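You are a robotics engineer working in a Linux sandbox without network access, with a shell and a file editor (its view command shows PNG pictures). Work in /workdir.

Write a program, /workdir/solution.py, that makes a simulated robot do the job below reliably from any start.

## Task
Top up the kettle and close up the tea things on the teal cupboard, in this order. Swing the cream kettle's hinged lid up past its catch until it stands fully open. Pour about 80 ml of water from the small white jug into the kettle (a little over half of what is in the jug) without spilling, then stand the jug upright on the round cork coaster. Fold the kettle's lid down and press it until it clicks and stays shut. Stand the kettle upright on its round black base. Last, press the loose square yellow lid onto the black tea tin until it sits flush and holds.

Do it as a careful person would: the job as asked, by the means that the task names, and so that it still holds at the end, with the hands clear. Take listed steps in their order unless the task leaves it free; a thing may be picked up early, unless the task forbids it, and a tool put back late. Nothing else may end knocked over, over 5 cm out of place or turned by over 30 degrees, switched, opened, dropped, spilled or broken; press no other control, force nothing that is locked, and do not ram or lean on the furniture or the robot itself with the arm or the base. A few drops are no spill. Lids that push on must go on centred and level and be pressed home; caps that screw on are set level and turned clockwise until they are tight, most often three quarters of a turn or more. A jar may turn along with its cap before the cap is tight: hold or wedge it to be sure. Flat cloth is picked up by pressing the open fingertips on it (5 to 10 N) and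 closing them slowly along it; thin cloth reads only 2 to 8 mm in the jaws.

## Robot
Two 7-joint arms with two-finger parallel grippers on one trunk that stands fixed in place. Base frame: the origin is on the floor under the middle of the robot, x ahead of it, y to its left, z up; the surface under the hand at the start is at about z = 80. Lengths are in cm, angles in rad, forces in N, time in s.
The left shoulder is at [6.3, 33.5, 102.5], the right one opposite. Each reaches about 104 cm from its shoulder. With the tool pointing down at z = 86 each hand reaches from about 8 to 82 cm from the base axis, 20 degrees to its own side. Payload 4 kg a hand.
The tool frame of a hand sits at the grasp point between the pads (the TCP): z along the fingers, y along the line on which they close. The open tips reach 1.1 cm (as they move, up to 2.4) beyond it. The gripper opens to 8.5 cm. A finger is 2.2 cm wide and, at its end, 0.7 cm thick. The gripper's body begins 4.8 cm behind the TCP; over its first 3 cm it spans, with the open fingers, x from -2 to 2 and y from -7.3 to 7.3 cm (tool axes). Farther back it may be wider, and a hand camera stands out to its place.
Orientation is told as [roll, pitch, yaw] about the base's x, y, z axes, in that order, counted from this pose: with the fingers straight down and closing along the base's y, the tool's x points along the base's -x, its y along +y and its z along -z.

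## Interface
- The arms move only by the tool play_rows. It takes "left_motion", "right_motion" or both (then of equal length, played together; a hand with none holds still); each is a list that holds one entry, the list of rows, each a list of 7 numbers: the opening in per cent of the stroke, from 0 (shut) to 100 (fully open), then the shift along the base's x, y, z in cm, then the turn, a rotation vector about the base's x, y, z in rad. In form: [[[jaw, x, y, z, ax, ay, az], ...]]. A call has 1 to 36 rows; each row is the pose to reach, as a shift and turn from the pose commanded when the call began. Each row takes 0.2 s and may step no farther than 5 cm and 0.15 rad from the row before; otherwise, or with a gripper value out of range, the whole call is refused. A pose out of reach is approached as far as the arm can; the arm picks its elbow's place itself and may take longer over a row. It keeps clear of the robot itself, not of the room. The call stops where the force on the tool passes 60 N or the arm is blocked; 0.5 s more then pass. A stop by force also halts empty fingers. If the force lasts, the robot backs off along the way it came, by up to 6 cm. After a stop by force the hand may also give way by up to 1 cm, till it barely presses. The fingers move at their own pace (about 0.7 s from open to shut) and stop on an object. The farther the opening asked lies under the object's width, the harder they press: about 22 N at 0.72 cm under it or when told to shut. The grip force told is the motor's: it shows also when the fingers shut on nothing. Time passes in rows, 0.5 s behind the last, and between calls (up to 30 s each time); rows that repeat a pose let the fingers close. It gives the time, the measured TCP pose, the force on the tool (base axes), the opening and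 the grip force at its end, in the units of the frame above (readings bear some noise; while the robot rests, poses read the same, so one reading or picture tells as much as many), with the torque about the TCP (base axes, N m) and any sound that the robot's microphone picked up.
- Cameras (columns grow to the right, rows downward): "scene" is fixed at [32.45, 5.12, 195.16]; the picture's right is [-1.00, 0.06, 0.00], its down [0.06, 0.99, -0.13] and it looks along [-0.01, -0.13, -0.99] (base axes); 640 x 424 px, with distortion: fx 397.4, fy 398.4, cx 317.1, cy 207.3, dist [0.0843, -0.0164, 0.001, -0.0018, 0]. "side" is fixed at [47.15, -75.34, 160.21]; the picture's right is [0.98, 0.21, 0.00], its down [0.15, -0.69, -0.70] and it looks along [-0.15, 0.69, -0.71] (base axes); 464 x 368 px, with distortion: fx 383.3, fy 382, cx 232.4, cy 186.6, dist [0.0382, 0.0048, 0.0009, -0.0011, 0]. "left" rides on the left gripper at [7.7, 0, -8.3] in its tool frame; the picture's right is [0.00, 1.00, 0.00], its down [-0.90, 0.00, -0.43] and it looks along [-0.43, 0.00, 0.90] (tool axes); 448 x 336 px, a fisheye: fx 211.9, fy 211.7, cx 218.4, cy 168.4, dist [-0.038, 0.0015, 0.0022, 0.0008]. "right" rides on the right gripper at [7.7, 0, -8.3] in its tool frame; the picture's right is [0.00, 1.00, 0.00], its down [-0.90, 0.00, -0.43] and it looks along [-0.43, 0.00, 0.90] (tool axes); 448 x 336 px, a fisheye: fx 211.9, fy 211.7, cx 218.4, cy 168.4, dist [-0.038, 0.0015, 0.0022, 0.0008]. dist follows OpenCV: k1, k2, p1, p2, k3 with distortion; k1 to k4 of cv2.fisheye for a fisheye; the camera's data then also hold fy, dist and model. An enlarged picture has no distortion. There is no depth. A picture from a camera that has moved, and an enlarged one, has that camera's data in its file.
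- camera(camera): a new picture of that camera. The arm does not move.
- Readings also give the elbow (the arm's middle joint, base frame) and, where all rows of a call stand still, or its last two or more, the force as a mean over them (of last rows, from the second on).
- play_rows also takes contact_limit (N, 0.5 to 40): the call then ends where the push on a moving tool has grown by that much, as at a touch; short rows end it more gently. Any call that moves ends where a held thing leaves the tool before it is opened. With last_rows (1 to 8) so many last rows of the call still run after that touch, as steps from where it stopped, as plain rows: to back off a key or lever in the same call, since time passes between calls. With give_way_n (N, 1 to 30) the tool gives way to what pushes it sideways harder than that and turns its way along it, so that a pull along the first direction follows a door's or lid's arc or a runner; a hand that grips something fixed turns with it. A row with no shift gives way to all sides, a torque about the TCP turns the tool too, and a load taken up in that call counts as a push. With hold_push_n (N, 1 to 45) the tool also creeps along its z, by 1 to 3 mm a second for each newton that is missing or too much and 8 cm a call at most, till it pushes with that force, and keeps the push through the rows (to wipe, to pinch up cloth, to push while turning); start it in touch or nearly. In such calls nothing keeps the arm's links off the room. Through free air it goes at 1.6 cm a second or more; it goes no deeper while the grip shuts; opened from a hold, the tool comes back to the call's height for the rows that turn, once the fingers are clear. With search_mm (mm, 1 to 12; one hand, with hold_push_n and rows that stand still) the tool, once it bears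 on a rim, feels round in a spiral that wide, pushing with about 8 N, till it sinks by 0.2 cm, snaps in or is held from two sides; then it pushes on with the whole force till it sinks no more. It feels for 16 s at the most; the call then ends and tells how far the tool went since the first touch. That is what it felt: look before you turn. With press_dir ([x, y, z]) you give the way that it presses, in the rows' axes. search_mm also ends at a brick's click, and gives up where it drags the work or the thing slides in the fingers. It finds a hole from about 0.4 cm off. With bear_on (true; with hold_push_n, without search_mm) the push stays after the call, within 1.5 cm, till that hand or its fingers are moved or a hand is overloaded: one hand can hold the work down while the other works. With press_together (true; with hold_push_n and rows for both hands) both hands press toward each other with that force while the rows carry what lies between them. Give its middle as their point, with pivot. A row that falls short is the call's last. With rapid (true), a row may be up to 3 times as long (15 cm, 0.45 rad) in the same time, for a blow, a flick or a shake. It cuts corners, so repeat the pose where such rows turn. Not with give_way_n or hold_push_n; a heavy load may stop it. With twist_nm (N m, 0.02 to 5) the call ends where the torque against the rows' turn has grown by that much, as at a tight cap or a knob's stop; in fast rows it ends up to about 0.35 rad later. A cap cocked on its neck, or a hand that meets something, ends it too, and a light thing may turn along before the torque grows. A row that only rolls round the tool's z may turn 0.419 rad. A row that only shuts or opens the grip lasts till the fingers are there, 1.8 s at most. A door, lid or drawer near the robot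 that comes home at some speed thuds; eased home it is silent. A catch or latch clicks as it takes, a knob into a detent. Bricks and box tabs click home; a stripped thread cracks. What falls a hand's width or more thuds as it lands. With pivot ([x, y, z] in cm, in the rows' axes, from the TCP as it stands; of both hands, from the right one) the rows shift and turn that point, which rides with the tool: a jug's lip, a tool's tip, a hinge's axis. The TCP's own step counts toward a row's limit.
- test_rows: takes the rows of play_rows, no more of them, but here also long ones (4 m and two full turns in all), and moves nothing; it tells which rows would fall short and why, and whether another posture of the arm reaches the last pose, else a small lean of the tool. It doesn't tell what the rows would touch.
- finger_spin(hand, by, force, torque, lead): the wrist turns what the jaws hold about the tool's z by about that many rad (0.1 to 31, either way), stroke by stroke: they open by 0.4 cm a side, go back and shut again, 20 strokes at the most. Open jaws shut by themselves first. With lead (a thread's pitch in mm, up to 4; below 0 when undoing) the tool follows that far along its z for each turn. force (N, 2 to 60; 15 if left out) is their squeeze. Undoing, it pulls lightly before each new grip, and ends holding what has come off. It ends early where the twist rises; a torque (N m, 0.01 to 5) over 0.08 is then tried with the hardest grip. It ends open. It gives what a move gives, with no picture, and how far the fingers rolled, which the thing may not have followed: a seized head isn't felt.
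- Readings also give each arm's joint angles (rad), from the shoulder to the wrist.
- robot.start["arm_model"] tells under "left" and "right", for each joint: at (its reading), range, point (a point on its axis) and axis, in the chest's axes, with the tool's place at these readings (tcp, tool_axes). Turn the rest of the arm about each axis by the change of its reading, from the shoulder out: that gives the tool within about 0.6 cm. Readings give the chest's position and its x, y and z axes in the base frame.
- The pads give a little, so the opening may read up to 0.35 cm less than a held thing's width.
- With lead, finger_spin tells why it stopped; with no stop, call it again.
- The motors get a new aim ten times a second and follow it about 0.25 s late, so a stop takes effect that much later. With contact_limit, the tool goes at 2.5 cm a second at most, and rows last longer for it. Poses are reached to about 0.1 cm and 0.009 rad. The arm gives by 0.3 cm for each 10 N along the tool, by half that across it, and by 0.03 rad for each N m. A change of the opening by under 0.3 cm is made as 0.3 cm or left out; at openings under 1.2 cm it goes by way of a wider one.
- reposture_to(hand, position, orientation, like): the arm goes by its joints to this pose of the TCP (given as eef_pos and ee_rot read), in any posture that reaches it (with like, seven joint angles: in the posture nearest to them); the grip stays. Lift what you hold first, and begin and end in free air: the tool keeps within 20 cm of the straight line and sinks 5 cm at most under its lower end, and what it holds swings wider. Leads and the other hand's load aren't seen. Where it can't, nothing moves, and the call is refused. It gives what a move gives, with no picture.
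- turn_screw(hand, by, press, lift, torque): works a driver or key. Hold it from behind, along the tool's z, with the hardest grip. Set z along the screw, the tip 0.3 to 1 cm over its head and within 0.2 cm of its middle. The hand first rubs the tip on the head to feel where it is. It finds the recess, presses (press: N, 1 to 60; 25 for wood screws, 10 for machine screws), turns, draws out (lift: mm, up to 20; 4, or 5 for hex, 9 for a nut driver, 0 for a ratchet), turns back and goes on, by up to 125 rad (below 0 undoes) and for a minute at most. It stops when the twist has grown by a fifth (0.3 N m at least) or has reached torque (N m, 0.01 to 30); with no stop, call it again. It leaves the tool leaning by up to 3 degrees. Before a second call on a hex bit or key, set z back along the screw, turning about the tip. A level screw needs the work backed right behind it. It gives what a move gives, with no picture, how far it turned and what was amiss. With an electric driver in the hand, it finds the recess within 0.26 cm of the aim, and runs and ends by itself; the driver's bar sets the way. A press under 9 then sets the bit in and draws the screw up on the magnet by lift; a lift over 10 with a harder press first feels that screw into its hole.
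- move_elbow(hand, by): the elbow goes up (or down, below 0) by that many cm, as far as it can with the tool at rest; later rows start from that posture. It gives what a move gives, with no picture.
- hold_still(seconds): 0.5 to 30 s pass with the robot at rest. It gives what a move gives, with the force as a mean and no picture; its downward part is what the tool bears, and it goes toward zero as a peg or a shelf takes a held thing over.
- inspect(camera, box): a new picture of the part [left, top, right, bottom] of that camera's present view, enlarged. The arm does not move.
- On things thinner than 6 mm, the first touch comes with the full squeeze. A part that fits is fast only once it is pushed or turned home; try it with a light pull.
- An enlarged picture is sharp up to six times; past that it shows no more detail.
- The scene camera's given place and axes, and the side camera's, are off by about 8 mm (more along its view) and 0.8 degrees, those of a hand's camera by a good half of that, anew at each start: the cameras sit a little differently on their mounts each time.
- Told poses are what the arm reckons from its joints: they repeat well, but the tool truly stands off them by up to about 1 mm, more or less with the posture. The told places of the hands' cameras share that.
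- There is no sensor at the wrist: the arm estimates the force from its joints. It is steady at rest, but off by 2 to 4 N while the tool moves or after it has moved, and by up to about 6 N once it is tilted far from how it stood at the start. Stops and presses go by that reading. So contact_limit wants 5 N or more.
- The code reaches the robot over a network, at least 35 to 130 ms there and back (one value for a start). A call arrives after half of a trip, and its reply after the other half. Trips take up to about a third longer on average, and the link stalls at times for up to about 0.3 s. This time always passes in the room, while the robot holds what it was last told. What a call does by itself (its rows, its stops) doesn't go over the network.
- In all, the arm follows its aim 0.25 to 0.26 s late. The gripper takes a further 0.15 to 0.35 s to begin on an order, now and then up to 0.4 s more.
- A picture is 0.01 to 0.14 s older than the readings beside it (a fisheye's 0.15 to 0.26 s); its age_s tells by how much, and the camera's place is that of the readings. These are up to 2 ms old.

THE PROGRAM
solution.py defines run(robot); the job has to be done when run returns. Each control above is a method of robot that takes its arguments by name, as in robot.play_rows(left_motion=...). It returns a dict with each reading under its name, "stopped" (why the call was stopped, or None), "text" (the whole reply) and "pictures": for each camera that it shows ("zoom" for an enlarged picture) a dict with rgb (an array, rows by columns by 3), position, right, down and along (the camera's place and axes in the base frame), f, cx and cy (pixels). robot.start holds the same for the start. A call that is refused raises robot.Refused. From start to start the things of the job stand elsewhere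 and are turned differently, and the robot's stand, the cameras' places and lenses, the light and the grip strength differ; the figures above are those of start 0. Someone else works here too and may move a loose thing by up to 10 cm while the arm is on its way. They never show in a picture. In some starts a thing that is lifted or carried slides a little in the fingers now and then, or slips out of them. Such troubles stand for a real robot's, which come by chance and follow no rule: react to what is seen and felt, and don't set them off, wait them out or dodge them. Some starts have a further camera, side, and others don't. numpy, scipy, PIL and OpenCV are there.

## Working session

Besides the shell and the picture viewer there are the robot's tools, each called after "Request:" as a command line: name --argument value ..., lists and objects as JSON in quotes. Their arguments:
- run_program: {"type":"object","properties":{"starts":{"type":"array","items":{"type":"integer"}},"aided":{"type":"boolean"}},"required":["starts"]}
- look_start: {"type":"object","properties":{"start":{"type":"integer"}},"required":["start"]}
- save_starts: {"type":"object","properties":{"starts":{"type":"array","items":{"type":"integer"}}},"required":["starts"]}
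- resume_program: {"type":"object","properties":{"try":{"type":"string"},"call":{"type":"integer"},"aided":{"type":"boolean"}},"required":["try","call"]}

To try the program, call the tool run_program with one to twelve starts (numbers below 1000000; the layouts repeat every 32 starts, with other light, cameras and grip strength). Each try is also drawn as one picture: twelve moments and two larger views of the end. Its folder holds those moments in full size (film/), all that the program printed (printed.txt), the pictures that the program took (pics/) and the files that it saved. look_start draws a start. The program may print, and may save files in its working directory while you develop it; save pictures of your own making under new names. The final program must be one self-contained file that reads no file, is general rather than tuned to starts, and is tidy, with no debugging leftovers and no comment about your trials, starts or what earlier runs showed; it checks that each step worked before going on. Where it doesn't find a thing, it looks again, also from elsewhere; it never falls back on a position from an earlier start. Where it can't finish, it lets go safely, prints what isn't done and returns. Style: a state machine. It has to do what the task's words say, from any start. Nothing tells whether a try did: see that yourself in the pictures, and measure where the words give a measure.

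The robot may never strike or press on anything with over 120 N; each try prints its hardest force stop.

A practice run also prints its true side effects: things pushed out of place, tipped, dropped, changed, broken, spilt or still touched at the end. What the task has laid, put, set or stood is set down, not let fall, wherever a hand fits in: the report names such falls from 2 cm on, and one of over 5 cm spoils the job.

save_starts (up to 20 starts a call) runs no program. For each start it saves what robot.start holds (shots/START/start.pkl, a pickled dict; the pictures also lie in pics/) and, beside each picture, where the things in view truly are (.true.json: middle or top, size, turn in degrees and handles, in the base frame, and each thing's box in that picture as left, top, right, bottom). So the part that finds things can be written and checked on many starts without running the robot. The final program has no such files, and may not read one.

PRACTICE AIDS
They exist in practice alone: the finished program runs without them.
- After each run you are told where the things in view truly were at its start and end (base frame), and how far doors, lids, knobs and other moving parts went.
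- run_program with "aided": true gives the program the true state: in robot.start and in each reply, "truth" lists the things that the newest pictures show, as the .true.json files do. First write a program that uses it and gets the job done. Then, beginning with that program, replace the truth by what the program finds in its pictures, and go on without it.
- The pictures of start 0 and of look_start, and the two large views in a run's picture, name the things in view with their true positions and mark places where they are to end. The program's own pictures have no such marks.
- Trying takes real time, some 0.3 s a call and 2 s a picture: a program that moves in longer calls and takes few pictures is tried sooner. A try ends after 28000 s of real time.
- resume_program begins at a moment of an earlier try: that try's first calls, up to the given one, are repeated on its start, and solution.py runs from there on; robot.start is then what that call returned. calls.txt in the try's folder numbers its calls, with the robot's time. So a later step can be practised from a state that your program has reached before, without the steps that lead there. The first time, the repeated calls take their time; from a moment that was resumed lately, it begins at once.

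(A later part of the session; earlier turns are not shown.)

```bash
cd /workdir; cat build.sh; wc -l src/*; cat dev/sum.sh
```

```text
#!/bin/bash
# build.sh [dev files...] : concatenates the sources, then any development add-ons
cd /workdir; cat src/[a-z]_*.py "$@" > solution.py; python -m py_compile solution.py && wc -l solution.py
  122 src/a_geometry.py
  263 src/b_planner.py
  126 src/c_options.py
   98 src/d_controls.py
  324 src/e_vision.py
   37 src/e_water.py
  180 src/f_eyes.py
  166 src/g_choices.py
  388 src/h_job.py
 1704 total
#!/bin/bash
# sum.sh NNN : the notable lines of a batch
for d in /workdir/runs/$1_*; do echo "== $(basename $d): $(grep -oE '^[a-z_]+ call' $d/log.txt | cut -d' ' -f1 | tr '\n' ' ')| water $(grep -E '^   water' $d/log.txt | awk '{printf $2" "}')| lid looks $(grep -c held_lid $d/log.txt)"; grep -E '!!|TROUBLE|thud|left the tool' $d/log.txt | cut -c1-150; grep -v "^$" $d/printed.txt | tail -4 | cut -c1-200; done
```

```bash
cd /workdir; cat src/a_geometry* src/b_planner*
```

```text
"""Top up the kettle and close up the tea things.

Lengths are in cm and angles in rad. A pose is a 4 x 4 matrix in the robot's base frame. A thing's own
frame stands in the middle of its foot, with z up and x toward its handle.
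"""
import re
from collections import Counter, namedtuple
from contextlib import contextmanager
from itertools import islice, product

import cv2
import numpy as np
from scipy.interpolate import CubicSpline
from scipy.ndimage import gaussian_filter1d
from scipy.signal import find_peaks
from scipy.spatial.transform import Rotation

TABLE, CUPBOARD_DEPTH = 80.0, 43.8
SIDES = {"left": 1, "right": -1}
OTHER = {"left": "right", "right": "left"}
FINGERS_DOWN = np.diag([-1.0, 1.0, -1.0])


class Trouble(Exception):
    """A step did not work out."""


class NoWay(Trouble):
    """The arms cannot do a step as things stand."""


class Unseen(Trouble):
    """A thing is not seen where it should be."""


# ----------------------------------------------------------------------------- geometry

def rigid(rotation, position):
    pose = np.eye(4)
    pose[:3, :3], pose[:3, 3] = rotation, position
    return pose


def shift(x=0.0, y=0.0, z=0.0):
    return rigid(np.eye(3), (x, y, z))


def turn(x=0.0, y=0.0, z=0.0, about=(0.0, 0.0, 0.0)):
    """The turn by the rotation vector (x, y, z) about a point."""
    rotation = Rotation.from_rotvec([x, y, z]).as_matrix()
    return rigid(rotation, np.asarray(about) - rotation @ about)


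def standing(x, y, yaw=0.0, z=TABLE):
    return shift(x, y, z) @ turn(z=yaw)


def inverse(pose):
    return np.linalg.inv(pose)


def apply(pose, points):
    return np.asarray(points, float) @ np.swapaxes(pose[..., :3, :3], -1, -2) + (
        pose[..., None, :3, 3] if pose.ndim > 2 else pose[:3, 3])


def unit(vectors):
    return vectors / (np.linalg.norm(vectors, axis=-1, keepdims=True) + 1e-12)


def circle(count):
    return np.arange(count) * 2 * np.pi / count


def yaw_of(pose):
    return np.arctan2(pose[1, 0], pose[0, 0])


def tilt_of(pose):
    return np.arccos(np.clip(abs(pose[2, 2]), 0, 1))


def rotation_between(first, second):
    return Rotation.from_matrix(second[..., :3, :3] @ np.swapaxes(first[..., :3, :3], -1, -2)).as_rotvec()


def apart(first, second):
    """Distance and angle between two poses."""
    return (np.linalg.norm(first[..., :3, 3] - second[..., :3, 3], axis=-1),
            np.linalg.norm(rotation_between(first, second), axis=-1))


def blend(first, second, part):
    """The pose that lies that part of the way from the first to the second."""
    return rigid(turn(*part * rotation_between(first, second))[:3, :3] @ first[:3, :3],
                 first[:3, 3] + part * (second[:3, 3] - first[:3, 3]))


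def tool_at(point, camera_side, lean=(0.0, 0.0), beyond=0.0):
    """The tool with its camera toward an azimuth, its wrist tipped along x and y, and point beyond its TCP."""
    upright = turn(z=camera_side + np.pi) @ rigid(FINGERS_DOWN, 0)
    return shift(*point) @ turn(-lean[1], lean[0]) @ upright @ shift(z=-beyond)


def steps_along(poses, length, angle, eased=False):
    """The poses after the first on the way through all of them, at most a length and an angle apart."""
    poses = np.asarray(poses)
    turns = rotation_between(poses[:-1], poses[1:])
    moves = np.diff(poses[:, :3, 3], axis=0)
    spans = np.maximum(np.linalg.norm(moves, axis=1) / length, np.linalg.norm(turns, axis=1) / angle) + 1e-9
    pace = np.ones(max(1, int(np.ceil(spans.sum()))))
    if eased:
        pace = np.r_[0.3, 0.7, pace[2:], 0.7, 0.3]
    where = np.interp(np.cumsum(pace) / pace.sum() * spans.sum(), np.r_[0, np.cumsum(spans)], np.arange(len(poses)))
    index = np.minimum(where.astype(int), len(spans) - 1)
    part = (where - index)[:, None]
    steps = poses[index]
    steps[:, :3, :3] = Rotation.from_rotvec(turns[index] * part).as_matrix() @ steps[:, :3, :3]
    steps[:, :3, 3] += moves[index] * part
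    return steps


# ----------------------------------------------------------------------------- shapes

# What stands in the way, as upright cylinders in the thing's frame: x, y, radius, bottom, top.
KETTLE_BODY = [(0, 0, 7.9, 0, 6), (0, 0, 7.4, 6, 12), (0, 0, 6.8, 12, 17), (0, 0, 6.2, 17, 19.9),
               (-6.4, 0, 1.8, 15.5, 19.8), (7.3, 0, 1.3, 16.8, 20.3), (9.7, 0, 1.4, 16.5, 19.4),
               (12.1, 0, 1.6, 4, 19), (9.5, 0, 1.6, 3, 6), (4.5, -8.9, 1.8, 0, 3.2)]
SHUT_LID = [(0, 0, 4.0, 19.9, 21.1), (-1.35, 0, 1.3, 21, 22.8)]
OPEN_LID = [(5.3, y, 1.3, 19.9, 30.3) for y in (-4.6, -2.3, 0, 2.3, 4.6)] + [(7.0, 0, 1.3, 26.2, 28.8)]
CYLINDERS = {
    "jug": [(0, 0, 3.8, 0, 6), (0, 0, 3.2, 6, 10), (-3.0, 0, 1.0, 8.5, 10), (4.6, 0, 1.0, 2.5, 9.4),
            (6.6, 0, 1.0, 3.5, 9)],
    "tin": [(x, y, 2.6, 0, 11.4) for x in (-1.6, 1.6) for y in (-1.6, 1.6)],
    "lid": [(0, 0, 5.3, 0, 1.9)],
    "coaster": [(0, 0, 5.0, 0, 0.6)],
    "base": [(0, 0, 9.0, 0, 2.3)],
    "plug": [(0, 0, 3.2, -5, 3)],
}

# What is carried, as spheres in the thing's frame: x, y, z, radius.
SPHERES = {
    "jug": [(0, 0, 3.8, 3.8), (0, 0, 6.7, 3.2), (-3.2, 0, 9.4, 0.8), (6.0, 0, 7.6, 1.6), (6.0, 0, 4.8, 1.4)]
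    + [(r * np.cos(a), r * np.sin(a), z, 0.8) for a in circle(6) for r, z in ((2.3, 9.3), (2.0, 0.8))],
    "lid": [(x, y, 0.9, 0.9) for x in (-3.2, 0, 3.2) for y in (-3.2, 0, 3.2)],
    "kettle": [(0, 0, 7.5, 7.4), (0, 0, 14.5, 6.7), (-6.6, 0, 18.4, 1.6), (11.9, 0, 17, 1.8), (12.1, 0, 12, 1.6),
               (11.5, 0, 6, 1.8), (4.6, -9.1, 2.2, 1.4)]
    + [(r * np.cos(a), r * np.sin(a), z, 1.8) for a in circle(10) for r, z in ((6.0, 1.8), (4.4, 18.5))],
}
FINGER_SPHERES = 4

# What each thing is to stand on in the end, and how high above the top that is.
SEATS = {"jug": ("coaster", 0.6), "kettle": ("base", 1.7), "lid": ("tin", 10.1)}


def hand_spheres(gap):
    """The hand as spheres in the tool frame, the fingers first."""
    tip, knuckle = 2.4 - 1.3 * (gap / 8.5) ** 2, 6.0 + 1.3 * gap / 8.5
    paired = [(0, gap / 2 + 0.3, tip - 1.1, 1.1), (0, gap / 2 + 0.9, tip - 3.6, 1.4),
              (0, knuckle - 1.9, -5.2, 1.7), (0, knuckle - 1.9, -8.4, 1.9), (0, 1.8, -6.9, 2.1),
              (-3.9, 1.2, -9.5, 1.6), (-3.9, 1.2, -11.0, 1.6), (6.3, 3.0, -15.1, 1.9)]
    middle = [(8.0, 0, -9.8, 2.0), (5.3, 0, -11.8, 2.2), (6.3, 0, -15.1, 1.9), (0, 0, -11.8, 3.8), (0, 0, -15.2, 3.9),
              (0, 0, -19.0, 4.2), (0, 0, -23.0, 4.8), (0, 0, -27.0, 5.0), (0, 0, -31.0, 5.6)]
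    return np.array([(x, side * y, z, r) for x, y, z, r in paired for side in (-1, 1)] + middle)


class World:
    """Where the things stand, and how much room they leave."""

    ROBOT = [(6, 33, 6.5, 0, 108), (6, -33, 6.5, 0, 108), (-3, 0, 6, 0, 200)]

    def __init__(self):
        self.poses = {}
        self.wall = 62.0
        self.kettle_open = False
        self.clutter = []

    def cylinders(self, name):
        if name == "kettle":
            return KETTLE_BODY + (OPEN_LID if self.kettle_open else SHUT_LID)
        return self.clutter if name == "clutter" else CYLINDERS[name]

    def bears(self, name):
        """Whether the thing that belongs on this one stands on it."""
        return any(under == name and top in self.poses and self.poses[top][2, 3] > TABLE + 0.3 for top, (under, _) in SEATS.items())

    def room(self, centres, radii, exempt=None, on_table=None):
        """The free distance round each sphere. exempt maps a thing to the spheres that may touch it."""
        room = np.minimum(self.wall - centres[..., 0], centres[..., 2] - TABLE + (0 if on_table is None else 9 * on_table))
        for x, y, radius, _, top in self.ROBOT:
            side = np.hypot(centres[..., 0] - x, centres[..., 1] - y) - radius
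            room = np.minimum(room, np.maximum(side, centres[..., 2] - top))
        for name, pose in self.poses.items():
            parts = np.array(self.cylinders(name))
            middles = apply(pose, parts[:, :3] * (1, 1, 0))
            extent = (np.hypot(parts[:, 0], parts[:, 1]) + parts[:, 2]).max()
            near = centres[..., 2] - radii < pose[2, 3] + parts[:, 4].max() + 5
            near &= np.hypot(centres[..., 0] - pose[0, 3], centres[..., 1] - pose[1, 3]) - radii < extent + 5
            if exempt and name in exempt:
                near &= ~exempt[name]
            offsets = centres[near][:, None] - middles
            side = np.hypot(offsets[..., 0], offsets[..., 1]) - parts[:, 2]
            ends = np.maximum(offsets[..., 2] - parts[:, 4], parts[:, 3] - offsets[..., 2])
            distance = np.where((side > 0) & (ends > 0), np.hypot(side, ends), np.maximum(side, ends))
            room[near] = np.minimum(room[near], distance.min(axis=1))
        return room - radii

    def hidden(self, eye, points, but):
        """The share of the points that things other than one hide from an eye."""
        sights = points[:, None] + np.linspace(0.15, 0.85, 8)[:, None] * (eye - points)[:, None]
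        return (self.room(sights, 0.0, {name: np.True_ for name in but}).min(axis=1) < 0).mean()


# ----------------------------------------------------------------------------- planning

class Arm:
    """One arm's kinematics, for many postures at once."""

    def __init__(self, model, chest):
        self.rest = np.array(model["at"])
        self.limits = np.array(model["range"])
        self.points = np.array(model["point"]) + chest
        self.axes = unit(np.array(model["axis"]))
        self.tool = rigid(np.array(model["tool_axes"]).T, np.array(model["tcp"]) + chest)
        self.shoulder = self.points[1]
        self.twists = np.zeros((7, 4, 4))
        self.twists[:, :3, :3] = np.cross(np.eye(3), self.axes[:, None])
        self.twists[:, :3, 3] = np.cross(self.points, self.axes)

    def chain(self, joints):
        """The tool's pose, and a point on each joint with its axis."""
        change = (joints - self.rest)[..., None, None]
        links = np.eye(4) + np.sin(change) * self.twists + (1 - np.cos(change)) * (self.twists @ self.twists)
        for index in range(1, 7):
            links[:, index] = links[:, index - 1] @ links[:, index]
        points = np.einsum("njab,jb->nja", links[..., :3, :3], self.points) + links[..., :3, 3]
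        return links[:, 6] @ self.tool, points, np.einsum("njab,jb->nja", links[..., :3, :3], self.axes)

    def follow(self, start, paths):
        """The postures along tool paths of equal length, with the least joint motion as the robot does it."""
        joints, postures, places = np.tile(start, (len(paths), 1)), [], []
        for goal in np.swapaxes(paths, 0, 1):
            for _ in range(2):
                tool, points, axes = self.chain(joints)
                twist = 0.5 * np.cross(tool[:, :3, :3], goal[:, :3, :3], axis=1).sum(axis=2)
                error = np.concatenate([(goal[:, :3, 3] - tool[:, :3, 3]) / 100, twist], axis=1)
                jacobian = np.concatenate([np.cross(axes, tool[:, None, :3, 3] - points) / 100, axes], axis=2)
                square = np.swapaxes(jacobian, 1, 2) @ jacobian + 1e-5 * np.eye(6)
                joints = joints + np.clip((jacobian @ np.linalg.solve(square, error[..., None]))[..., 0], -0.6, 0.6)
            postures.append(joints)
            places.append(points[:, (1, 3, 5)])
        return np.stack(postures, axis=1), np.stack(places, axis=1)

    @staticmethod
    def link_centres(places):
        """Points along the upper arm and the forearm, from the places of shoulder, elbow and wrist."""
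        weights = [(0.6, 0.4, 0), (0.3, 0.7, 0), (0, 1, 0), (0, 0.75, 0.25), (0, 0.5, 0.5), (0, 0.25, 0.75)]
        return np.einsum("kj,...ja->...ka", np.array(weights), places)


Load = namedtuple("Load", "name in_tool")
Option = namedtuple("Option", "poses cost detail", defaults=(0.0, None))
Route = namedtuple("Route", "hand way poses detail joints cost")


class Planner:
    """Picks, from ways of doing a step, those that the arm can reach and follow without touching anything."""

    def __init__(self, world, arms):
        self.world, self.arms = world, arms
        self.joints = {hand: arm.rest for hand, arm in arms.items()}
        self.random = np.random.default_rng(0)
        self.effort = 1

    def search(self, routes, efforts=(1, 2, 3)):
        """The best result of a search for routes, which is repeated with more options and other detours."""
        found = None
        for self.effort in efforts:
            found = routes()
            if found:
                break
        self.effort = 1
        return found[0] if found and isinstance(found, list) else found

    def insist(self, routes, what):
        found = self.search(routes)
        if not found:
            raise NoWay(f"found no way to {what}")
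        return found

    def body(self, hand):
        """Spheres that cover an arm as it stands."""
        tool, points, _ = self.arms[hand].chain(self.joints[hand][None])
        spheres = hand_spheres(8.5)
        links = Arm.link_centres(points[0, (1, 3, 5), :])
        return np.vstack([apply(tool[0], spheres[:, :3]), links]), np.r_[spheres[:, 3], np.full(len(links), 6.0)]

    def hand_room(self, poses, gap, load=None, touch=(), ignore=(), seated=False):
        """The free distance round the hand and its load at each pose. Fingers and load may meet things in touch."""
        spheres = hand_spheres(gap)
        count = len(spheres)
        if load:
            carried = np.array(SPHERES[load.name])
            spheres = np.vstack([spheres, np.c_[apply(load.in_tool, carried[:, :3]), carried[:, 3]]])
        index = np.arange(len(spheres))
        working = (index < FINGER_SPHERES) | (index >= count)
        exempt = {name: working for name in touch}
        exempt.update({name: index >= 0 for name in list(ignore) + ([load.name] if load else [])})
        return self.world.room(apply(poses, spheres[:, :3]), spheres[:, 3], exempt, working if seated else None).min(axis=-1)

    def detour(self, hand, start, goal, style, level):
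        """Poses to pass between start and goal. With level, the tool turns only about the vertical."""
        if style == 0:
            return [goal]
        draw = self.random.uniform
        low = max(start[2, 3], goal[2, 3])
        height = draw(low, max(low + 3, 118.0 if style > 3 else 108.0))
        middle = turn(*rotation_between(start, goal) / 2) @ start
        middle[:3, 3] = *(start[:2, 3] + goal[:2, 3]) / 2, height
        if style > 2:
            middle[:2, 3] = np.minimum(middle[:2, 3] + draw((-14, -12), (4, 12)), (self.world.wall - 14, 60))
        if style % 2 == 0 and level:
            middle[:3, :3] = turn(z=draw(-np.pi, np.pi))[:3, :3] @ middle[:3, :3]
        elif style % 2 == 0:
            home = unit(self.arms[hand].shoulder[:2] - middle[:2, 3])
            middle = tool_at(middle[:3, 3], draw(-np.pi, np.pi), draw(0, 0.6) * home + draw(-0.35, 0.35, 2))
        rise, fall = ([shift(z=draw(0.5, 1.0) * (height - end[2, 3])) @ end] if end[2, 3] < height - 4 else []
                      for end in (start, goal))
        return rise + [middle] + fall + [goal]

    def routes(self, hand, options, gap, load=None, touch=(), ignore=(), joints=None, tight=0.5, keep=20, tries=10):
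        """The options that can be done, cheapest first, each with the way from the present posture to its start."""
        arm = self.arms[hand]
        joints = self.joints[hand] if joints is None else joints
        start = arm.chain(joints[None])[0][0]
        ranked = []
        for option in options:
            poses = np.array(option.poses)
            reach = np.linalg.norm(poses[:, :3, 3] - 31 * poses[:, :3, 2] - arm.shoulder, axis=1)
            if reach.min() > 26.5 and reach.max() < 72.5:
                steps = steps_along(np.concatenate([poses[:1], poses]), 2.0, 0.1)
                room = self.hand_room(steps, gap, load, touch, ignore, seated=True).min()
                if room > tight:
                    strain = max(0, reach.max() - 66) / 6 + max(0, 32 - reach.min()) / 6
                    ranked.append((option.cost + strain + max(0, 2.5 - room), option, steps))
        ranked.sort(key=lambda entry: entry[0])

        candidates = []
        for cost, option, steps in ranked[:keep * self.effort]:
            ends = self.hand_room(np.array([start, option.poses[0]]), gap, load, ignore=ignore)
            needed = min(1.8, ends.min() - 0.15)
            for style in range(tries + (tries > 1) * 3 * (self.effort - 1)):
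                way = self.detour(hand, start, option.poses[0], style, level=load is not None)
                travel = steps_along([start] + way, 3.0, 0.12)
                room = self.hand_room(travel, gap, load, ignore=ignore)
                if room.min() > needed:
                    crowding = 0.05 * np.maximum(0, 3.5 - room).sum()
                    candidates.append((cost + crowding + 0.015 * len(travel), option, way, np.concatenate([travel, steps])))
        if not candidates:
            return []

        length = max(len(path) for *_, path in candidates)
        paths = np.array([path[np.minimum(np.arange(length), len(path) - 1)] for *_, path in candidates])
        postures, places = arm.follow(joints, paths)
        slack = np.minimum(postures - arm.limits[:, 0], arm.limits[:, 1] - postures)
        first_slack = np.minimum(joints - arm.limits[:, 0], arm.limits[:, 1] - joints)
        slack = np.where(slack > first_slack - 0.02, np.maximum(slack, 0.15), slack).min(axis=(1, 2))
        jumps = np.abs(np.diff(postures, axis=1, prepend=np.tile(joints, (len(paths), 1, 1)))).max(axis=2)
        links = Arm.link_centres(places)
        link_room = self.world.room(links[:, :, 1:], 5.5, {name: np.True_ for name in ignore}).min(axis=(1, 2))
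        centres, radii = self.body(OTHER[hand])
        own = np.concatenate([links, apply(paths, [(0, 0, -z) for z in (2, 10, 20, 31)])], axis=2)[:, ::2]
        squares = (own ** 2).sum(axis=-1)[..., None] + (centres ** 2).sum(axis=-1) - 2 * own @ centres.T
        arm_room = (np.sqrt(np.maximum(squares, 0)) - radii - 8).min(axis=(1, 2, 3))

        best = {}
        for index, (cost, option, way, _) in enumerate(candidates):
            if slack[index] > 0.1 and jumps[index].max() < 0.45 and link_room[index] > 1 and arm_room[index] > 0:
                cost += (0.08 * jumps[index].sum() + 4 * max(0, 0.4 - slack[index])
                         + 5 * max(0, jumps[index].max() - 0.22) + 0.5 * max(0, abs(postures[index, -1, 2]) - 0.6))
                if id(option) not in best or cost < best[id(option)].cost:
                    best[id(option)] = Route(hand, way, option.poses, option.detail, postures[index, -1], cost)
        return sorted(best.values(), key=lambda route: route.cost)
```

```bash
cd /workdir; cat src/c_options* src/d_controls*
```

```text
# ----------------------------------------------------------------------------- ways of doing each step

HINGE, KNOB, KNOB_TOP, LID_SWING = (6.1, 0, 19.9), (-1.35, 0, 22.25), 22.75, np.radians(82)
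KETTLE_TOE, KETTLE_HANG, KETTLE_LIFT = (-7.3, 0, 0), np.radians(33), 3.5
JUG_LIP, POUR_END = (-3.95, 0, 10), np.radians(80)
STAND_OFF = 9.0


def backed(pose, distance=STAND_OFF):
    return pose @ shift(z=-distance)


def knob_pose(swing, camera_side, leans, sideways):
    """The tool on the knob of the lid at that angle, in the kettle's frame."""
    part = swing / LID_SWING
    lean = (leans[0] + part * (leans[1] - leans[0]), sideways * (0.35 + 0.65 * part))
    return tool_at(apply(turn(y=swing, about=HINGE), KNOB), camera_side, lean, beyond=1.55 + 0.3 * abs(sideways))


def swing_options(kettle, opening):
    """Take the knob, swing the lid along its arc and draw back."""
    angles = np.linspace(0, LID_SWING, 13)[::1 if opening else -1]
    for side, first, last, sideways in product((0, np.pi), (-0.25, 0, 0.25), (-0.2, 0, 0.25, 0.5), (0, -0.25, 0.25)):
        arc = [kettle @ knob_pose(angle, side, (first, last), sideways) for angle in angles]
        yield Option([backed(arc[0], 5)] + arc + [backed(arc[-1], 5)], 2 * abs(first) + abs(last) + 6 * abs(sideways))


def press_options(point):
    """Press down on a point with the tips of the shut fingers."""
    for side, (size, toward) in product(circle(12), [(0, 0)] + list(product((0.15, 0.3), circle(6)))):
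        touch = tool_at(point, side, size * np.array([np.cos(toward), np.sin(toward)]), beyond=2.4)
        yield Option([shift(z=3) @ touch, touch], 5 * size)


def put_options(hold, stands, lift):
    """Lower a held thing onto one of the stands and draw the hand back. hold is the tool in the thing's frame."""
    for stand, cost in stands:
        yield Option([shift(z=lift) @ stand @ hold, stand @ hold, backed(stand @ hold, 6)], cost, (stand, 0))


def take_options(stands, holds, lift):
    """Reach for a thing by one of the holds and lift it."""
    for (stand, extra), (hold, cost) in product(stands, holds):
        pose = stand @ hold
        yield Option([backed(pose), pose, shift(z=lift) @ pose], cost + extra, (stand, hold))


# From above round the neck, to move the upright jug.
JUG_TOP_HOLDS = [(turn(z=side + off) @ tool_at((0, 0, 8.8), 0, (lean, 0)), 4 * abs(lean) + abs(off))
                 for side in (0, np.pi) for off in (0, -0.5, 0.5) for lean in (0, -0.2, 0.2, -0.4, 0.4)]
# From the side with one finger through the handle: the jug cannot swivel between the pads as it pours.
JUG_SIDE_HOLDS = [(tool_at((0, 0, 6.15), -side * np.pi / 2, (0, side * lean)), cost)
                  for side in (-1, 1) for lean, cost in ((1.0, 0), (1.15, 0.1), (1.3, 0.3), (0.88, 0.8))]
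KETTLE_HOLDS = [(tool_at((8.3, 0, 18.3 if abs(lean) < 0.3 else 18.7), side, (lean, 0)), 2 * abs(lean - 0.25))
                for side in (0, np.pi) for lean in (0.25, 0.5, 0.75, 0, -0.2, -0.4)]
LID_HOLDS = [(turn(z=side) @ tool_at((0, 0, 1.45 + 1.1 * abs(lean)), 0, (lean, 0)), 3 * abs(lean))
             for side in circle(4) for lean in (0, -0.2, 0.2, -0.4, 0.4)]


def pouring_jug(mouth, tilt, height):
    """The jug at that tilt, its lip over the kettle's mouth, which is a pose with x toward the jug."""
    back = np.interp(tilt, (0, 0.45, 0.8, 1.1), (5.0, 3.5, 2.5, 2.0))
    rise = max(height, np.interp(tilt, (0, 0.45, 0.8, 1.1), (12.5, 10.0, 6.5, 4.0)))
    return mouth @ shift(back, 0, rise) @ turn(y=-tilt) @ shift(*-np.array(JUG_LIP))


def pour_options(kettle, hold, heights=(4.0, 5.5, 7.0)):
    for side, off, height in product(circle(24), (0.5, 2.0), heights):
        mouth = kettle @ shift(-off, 0, 19.7) @ turn(z=side)
        tilts = np.linspace(0, POUR_END, 9)
        poses = [pouring_jug(mouth, tilt, height) @ hold for tilt in np.r_[tilts, tilts[-2::-1]]]
        yield Option(poses, 0.6 * (height - 4.0) + 0.5 * off, (mouth, height))


def rocking(kettle, hold, hanging=None, hang=KETTLE_HANG, drag=0.0, swing=0.0):
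    """The tool while it rocks the kettle over its toe to the angle at which it hangs, dragging and swinging it.

    A kettle that leans is righted on the way, and its handle may swivel between the pads from hold to hanging.
    """
    righted = standing(*kettle[:2, 3], yaw_of(kettle), kettle[2, 3])
    return [blend(kettle, righted, part) @ turn(z=swing * max(0, 1.2 * part - 0.2), about=KETTLE_TOE) @ shift(drag * part)
            @ turn(y=-part * hang, about=KETTLE_TOE) @ (hold if hanging is None else blend(hold, hanging, part))
            for part in np.linspace(0, 1, 7)]


def kettle_take_options(kettle):
    on_table = kettle[2, 3] < TABLE + 0.5
    for (hold, cost), drag, swing in product(KETTLE_HOLDS, *(((0, 5, 10), (0, -0.5, 0.5)) if on_table else ((0,), (0,)))):
        rock = rocking(kettle, hold, drag=drag, swing=swing)
        poses = [backed(rock[0], 6)] + rock + [shift(z=KETTLE_LIFT) @ rock[-1]]
        yield Option(poses, cost + 0.1 * abs(drag - 5) + 2 * abs(swing), (kettle, hold))


def kettle_put_options(hold, hang, stands):
    """Lower the hanging kettle onto its toe and rock it down."""
    for (stand, cost), swivel in product(stands, (0, -0.25, 0.25)):
        rock = rocking(stand, hold @ turn(y=swivel), hold, hang)[::-1]
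        poses = [shift(z=TABLE + KETTLE_LIFT - stand[2, 3]) @ rock[0]] + rock + [backed(rock[-1], 4)]
        yield Option(poses, cost + 12 * abs(swivel), (stand, swivel))


def sliding(start, goal, long_way, lead):
    """The kettle's poses as it slides from start to goal. With lead, it turns earlier or later than it moves."""
    angle = yaw_of(goal @ inverse(start))
    angle -= long_way * np.sign(angle) * 2 * np.pi
    parts = np.linspace(0, 1, 13)
    moved, turned = (np.clip(parts * (1 + abs(lead)) - max(0, sign * lead), 0, 1) for sign in (1, -1))
    return np.array([shift(*move * (goal[:3, 3] - start[:3, 3])) @ start @ turn(z=part * angle)
                     for move, part in zip(moved, turned)])


def look_options(point, distance, slants):
    """Have a point in front of the camera and clear of the fingers, seen at one of the slants from straight above."""
    for (slant, cost), toward, side in product(slants, circle(8), circle(8)):
        if slant or not toward:
            sight = tool_at(point, side, slant * np.array([np.cos(toward), np.sin(toward)]))
            for off in (0.0, 0.2):
                yield Option([sight @ shift(z=-distance) @ turn(y=off) @ shift(-7.7, 0, 8.4)], cost + off)


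def overview_options(hand, outward):
    """High over the cupboard, the camera on the far side and looking down."""
    for x, camera in product((38, 34), (0, -0.4, 0.4)):
        yield Option([tool_at((x, SIDES[hand] * outward, 116), camera, (-0.55, 0))], abs(camera) + (38 - x) / 8)


# ----------------------------------------------------------------------------- moving

# The length and the angle of one row.
BRISK, STEADY, GENTLE, CREEP, TRICKLE, FEEL = (4.5, 0.12), (2.6, 0.09), (1.2, 0.06), (0.4, 0.03), (0.5, 0.015), (0.12, 0.01)
HOME_POSTURE = [-0.52, -0.32, 0.0, 1.89, -0.29, 1.1, 0.6]


class Slipped(Trouble):
    """A held thing left the fingers."""


class Controls:
    """The robot's controls, in terms of tool poses."""

    def __init__(self, robot, planner):
        self.robot, self.planner = robot, planner
        self.readings = dict(robot.start)
        self.openings = {hand: 8.5 for hand in SIDES}
        self.heard = Counter()

    def call(self, control, **arguments):
        try:
            reply = getattr(self.robot, control)(**arguments)
        except self.robot.Refused as refusal:
            raise Trouble(f"{control} was refused: {refusal}")
        self.readings.update(reply)
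        self.heard.update(re.findall(r"click|snap", " ".join(re.findall(r"heard:.*", reply["text"]))))
        for hand in SIDES:
            self.planner.joints[hand] = np.array(self.readings[f"{hand}_joint angles"])
        return reply

    def pose(self, hand):
        rotation = Rotation.from_euler("xyz", self.readings[f"{hand}_ee_rot"]).as_matrix()
        return rigid(rotation @ FINGERS_DOWN, self.readings[f"{hand}_eef_pos"])

    def gap(self, hand):
        return self.readings[f"{hand}_finger_gap"]

    def force(self, hand):
        return np.array(self.readings[f"{hand}_wrist_force"])

    def play(self, hand, steps, **limits):
        """Play one row for each pose, and tell why the call was stopped, if it was."""
        start, steps = self.pose(hand), np.asarray(steps)
        rows = np.c_[np.full(len(steps), self.openings[hand] / 0.085), steps[:, :3, 3] - start[:3, 3],
                     rotation_between(start, steps)]
        reply = self.call("play_rows", **{f"{hand}_motion": [rows.clip(max=100).tolist()]}, **limits)
        if "left the tool" in reply["text"]:
            raise Slipped("the thing slipped out of the fingers")
        return reply["stopped"]

    def move(self, hand, poses, pace, rest=0, slack=1.5, **limits):
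        """Go through the poses and rest for some rows. With limits, tell whether they ended the move."""
        steps = steps_along([self.pose(hand)] + list(poses), pace[0] / 2, pace[1] / 2)
        while len(steps):
            start = self.pose(hand)
            fits = apart(start, steps[:2 * (33 - rest)])[1] < 2.0
            count = len(fits) if fits.all() else fits.argmin()
            rows = steps_along([start] + list(steps[:count]), *pace, eased=True)
            steps = steps[count:]
            stopped = self.play(hand, np.concatenate([rows] + [rows[-1:]] * rest)[:36], **limits)
            if stopped and limits:
                return True
            distance, angle = apart(self.pose(hand), rows[-1])
            if stopped or distance > slack or angle > slack / 15:
                raise Trouble(f"the {hand} hand did not get where it should ({stopped or 'it fell short'})")
        return False

    def travel(self, hand, options, pace=BRISK):
        """Take the empty hand to the best of the options."""
        gap = max(self.gap(hand), self.openings[hand])
        options = list(options)
        route = self.planner.insist(lambda: self.planner.routes(hand, options, gap, tries=16), f"move the {hand} hand on")
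        self.move(hand, route.way, pace, rest=2)

    def park(self, hand):
        """Take the hand out of the way, to where its camera has an overview, and the arm to its home posture."""
        options = list(overview_options(hand, 42))
        home, here = options[0].poses[0], self.pose(hand)
        if apart(here, home)[0] > 1:
            aside = [Option([rigid(turn(z=angle)[:3, :3] @ here[:3, :3], home[:3, 3])], 8) for angle in circle(6)]
            self.travel(hand, options + aside)
        if np.abs(self.planner.joints[hand] - HOME_POSTURE).max() > 0.15:
            angles = Rotation.from_matrix(home[:3, :3] @ FINGERS_DOWN).as_euler("xyz")
            self.call("reposture_to", hand=hand, position=home[:3, 3].tolist(), orientation=angles.tolist(), like=HOME_POSTURE)
        self.openings[hand] = 8.5
        self.wait(hand, 3)

    def wait(self, hand, rows, **limits):
        return self.play(hand, [self.pose(hand)] * rows, **limits)

    def grip(self, hand, opening):
        """Drive the fingers to an opening and give the one they reach."""
        self.openings[hand] = opening
        self.wait(hand, 5)
        return self.gap(hand)
```

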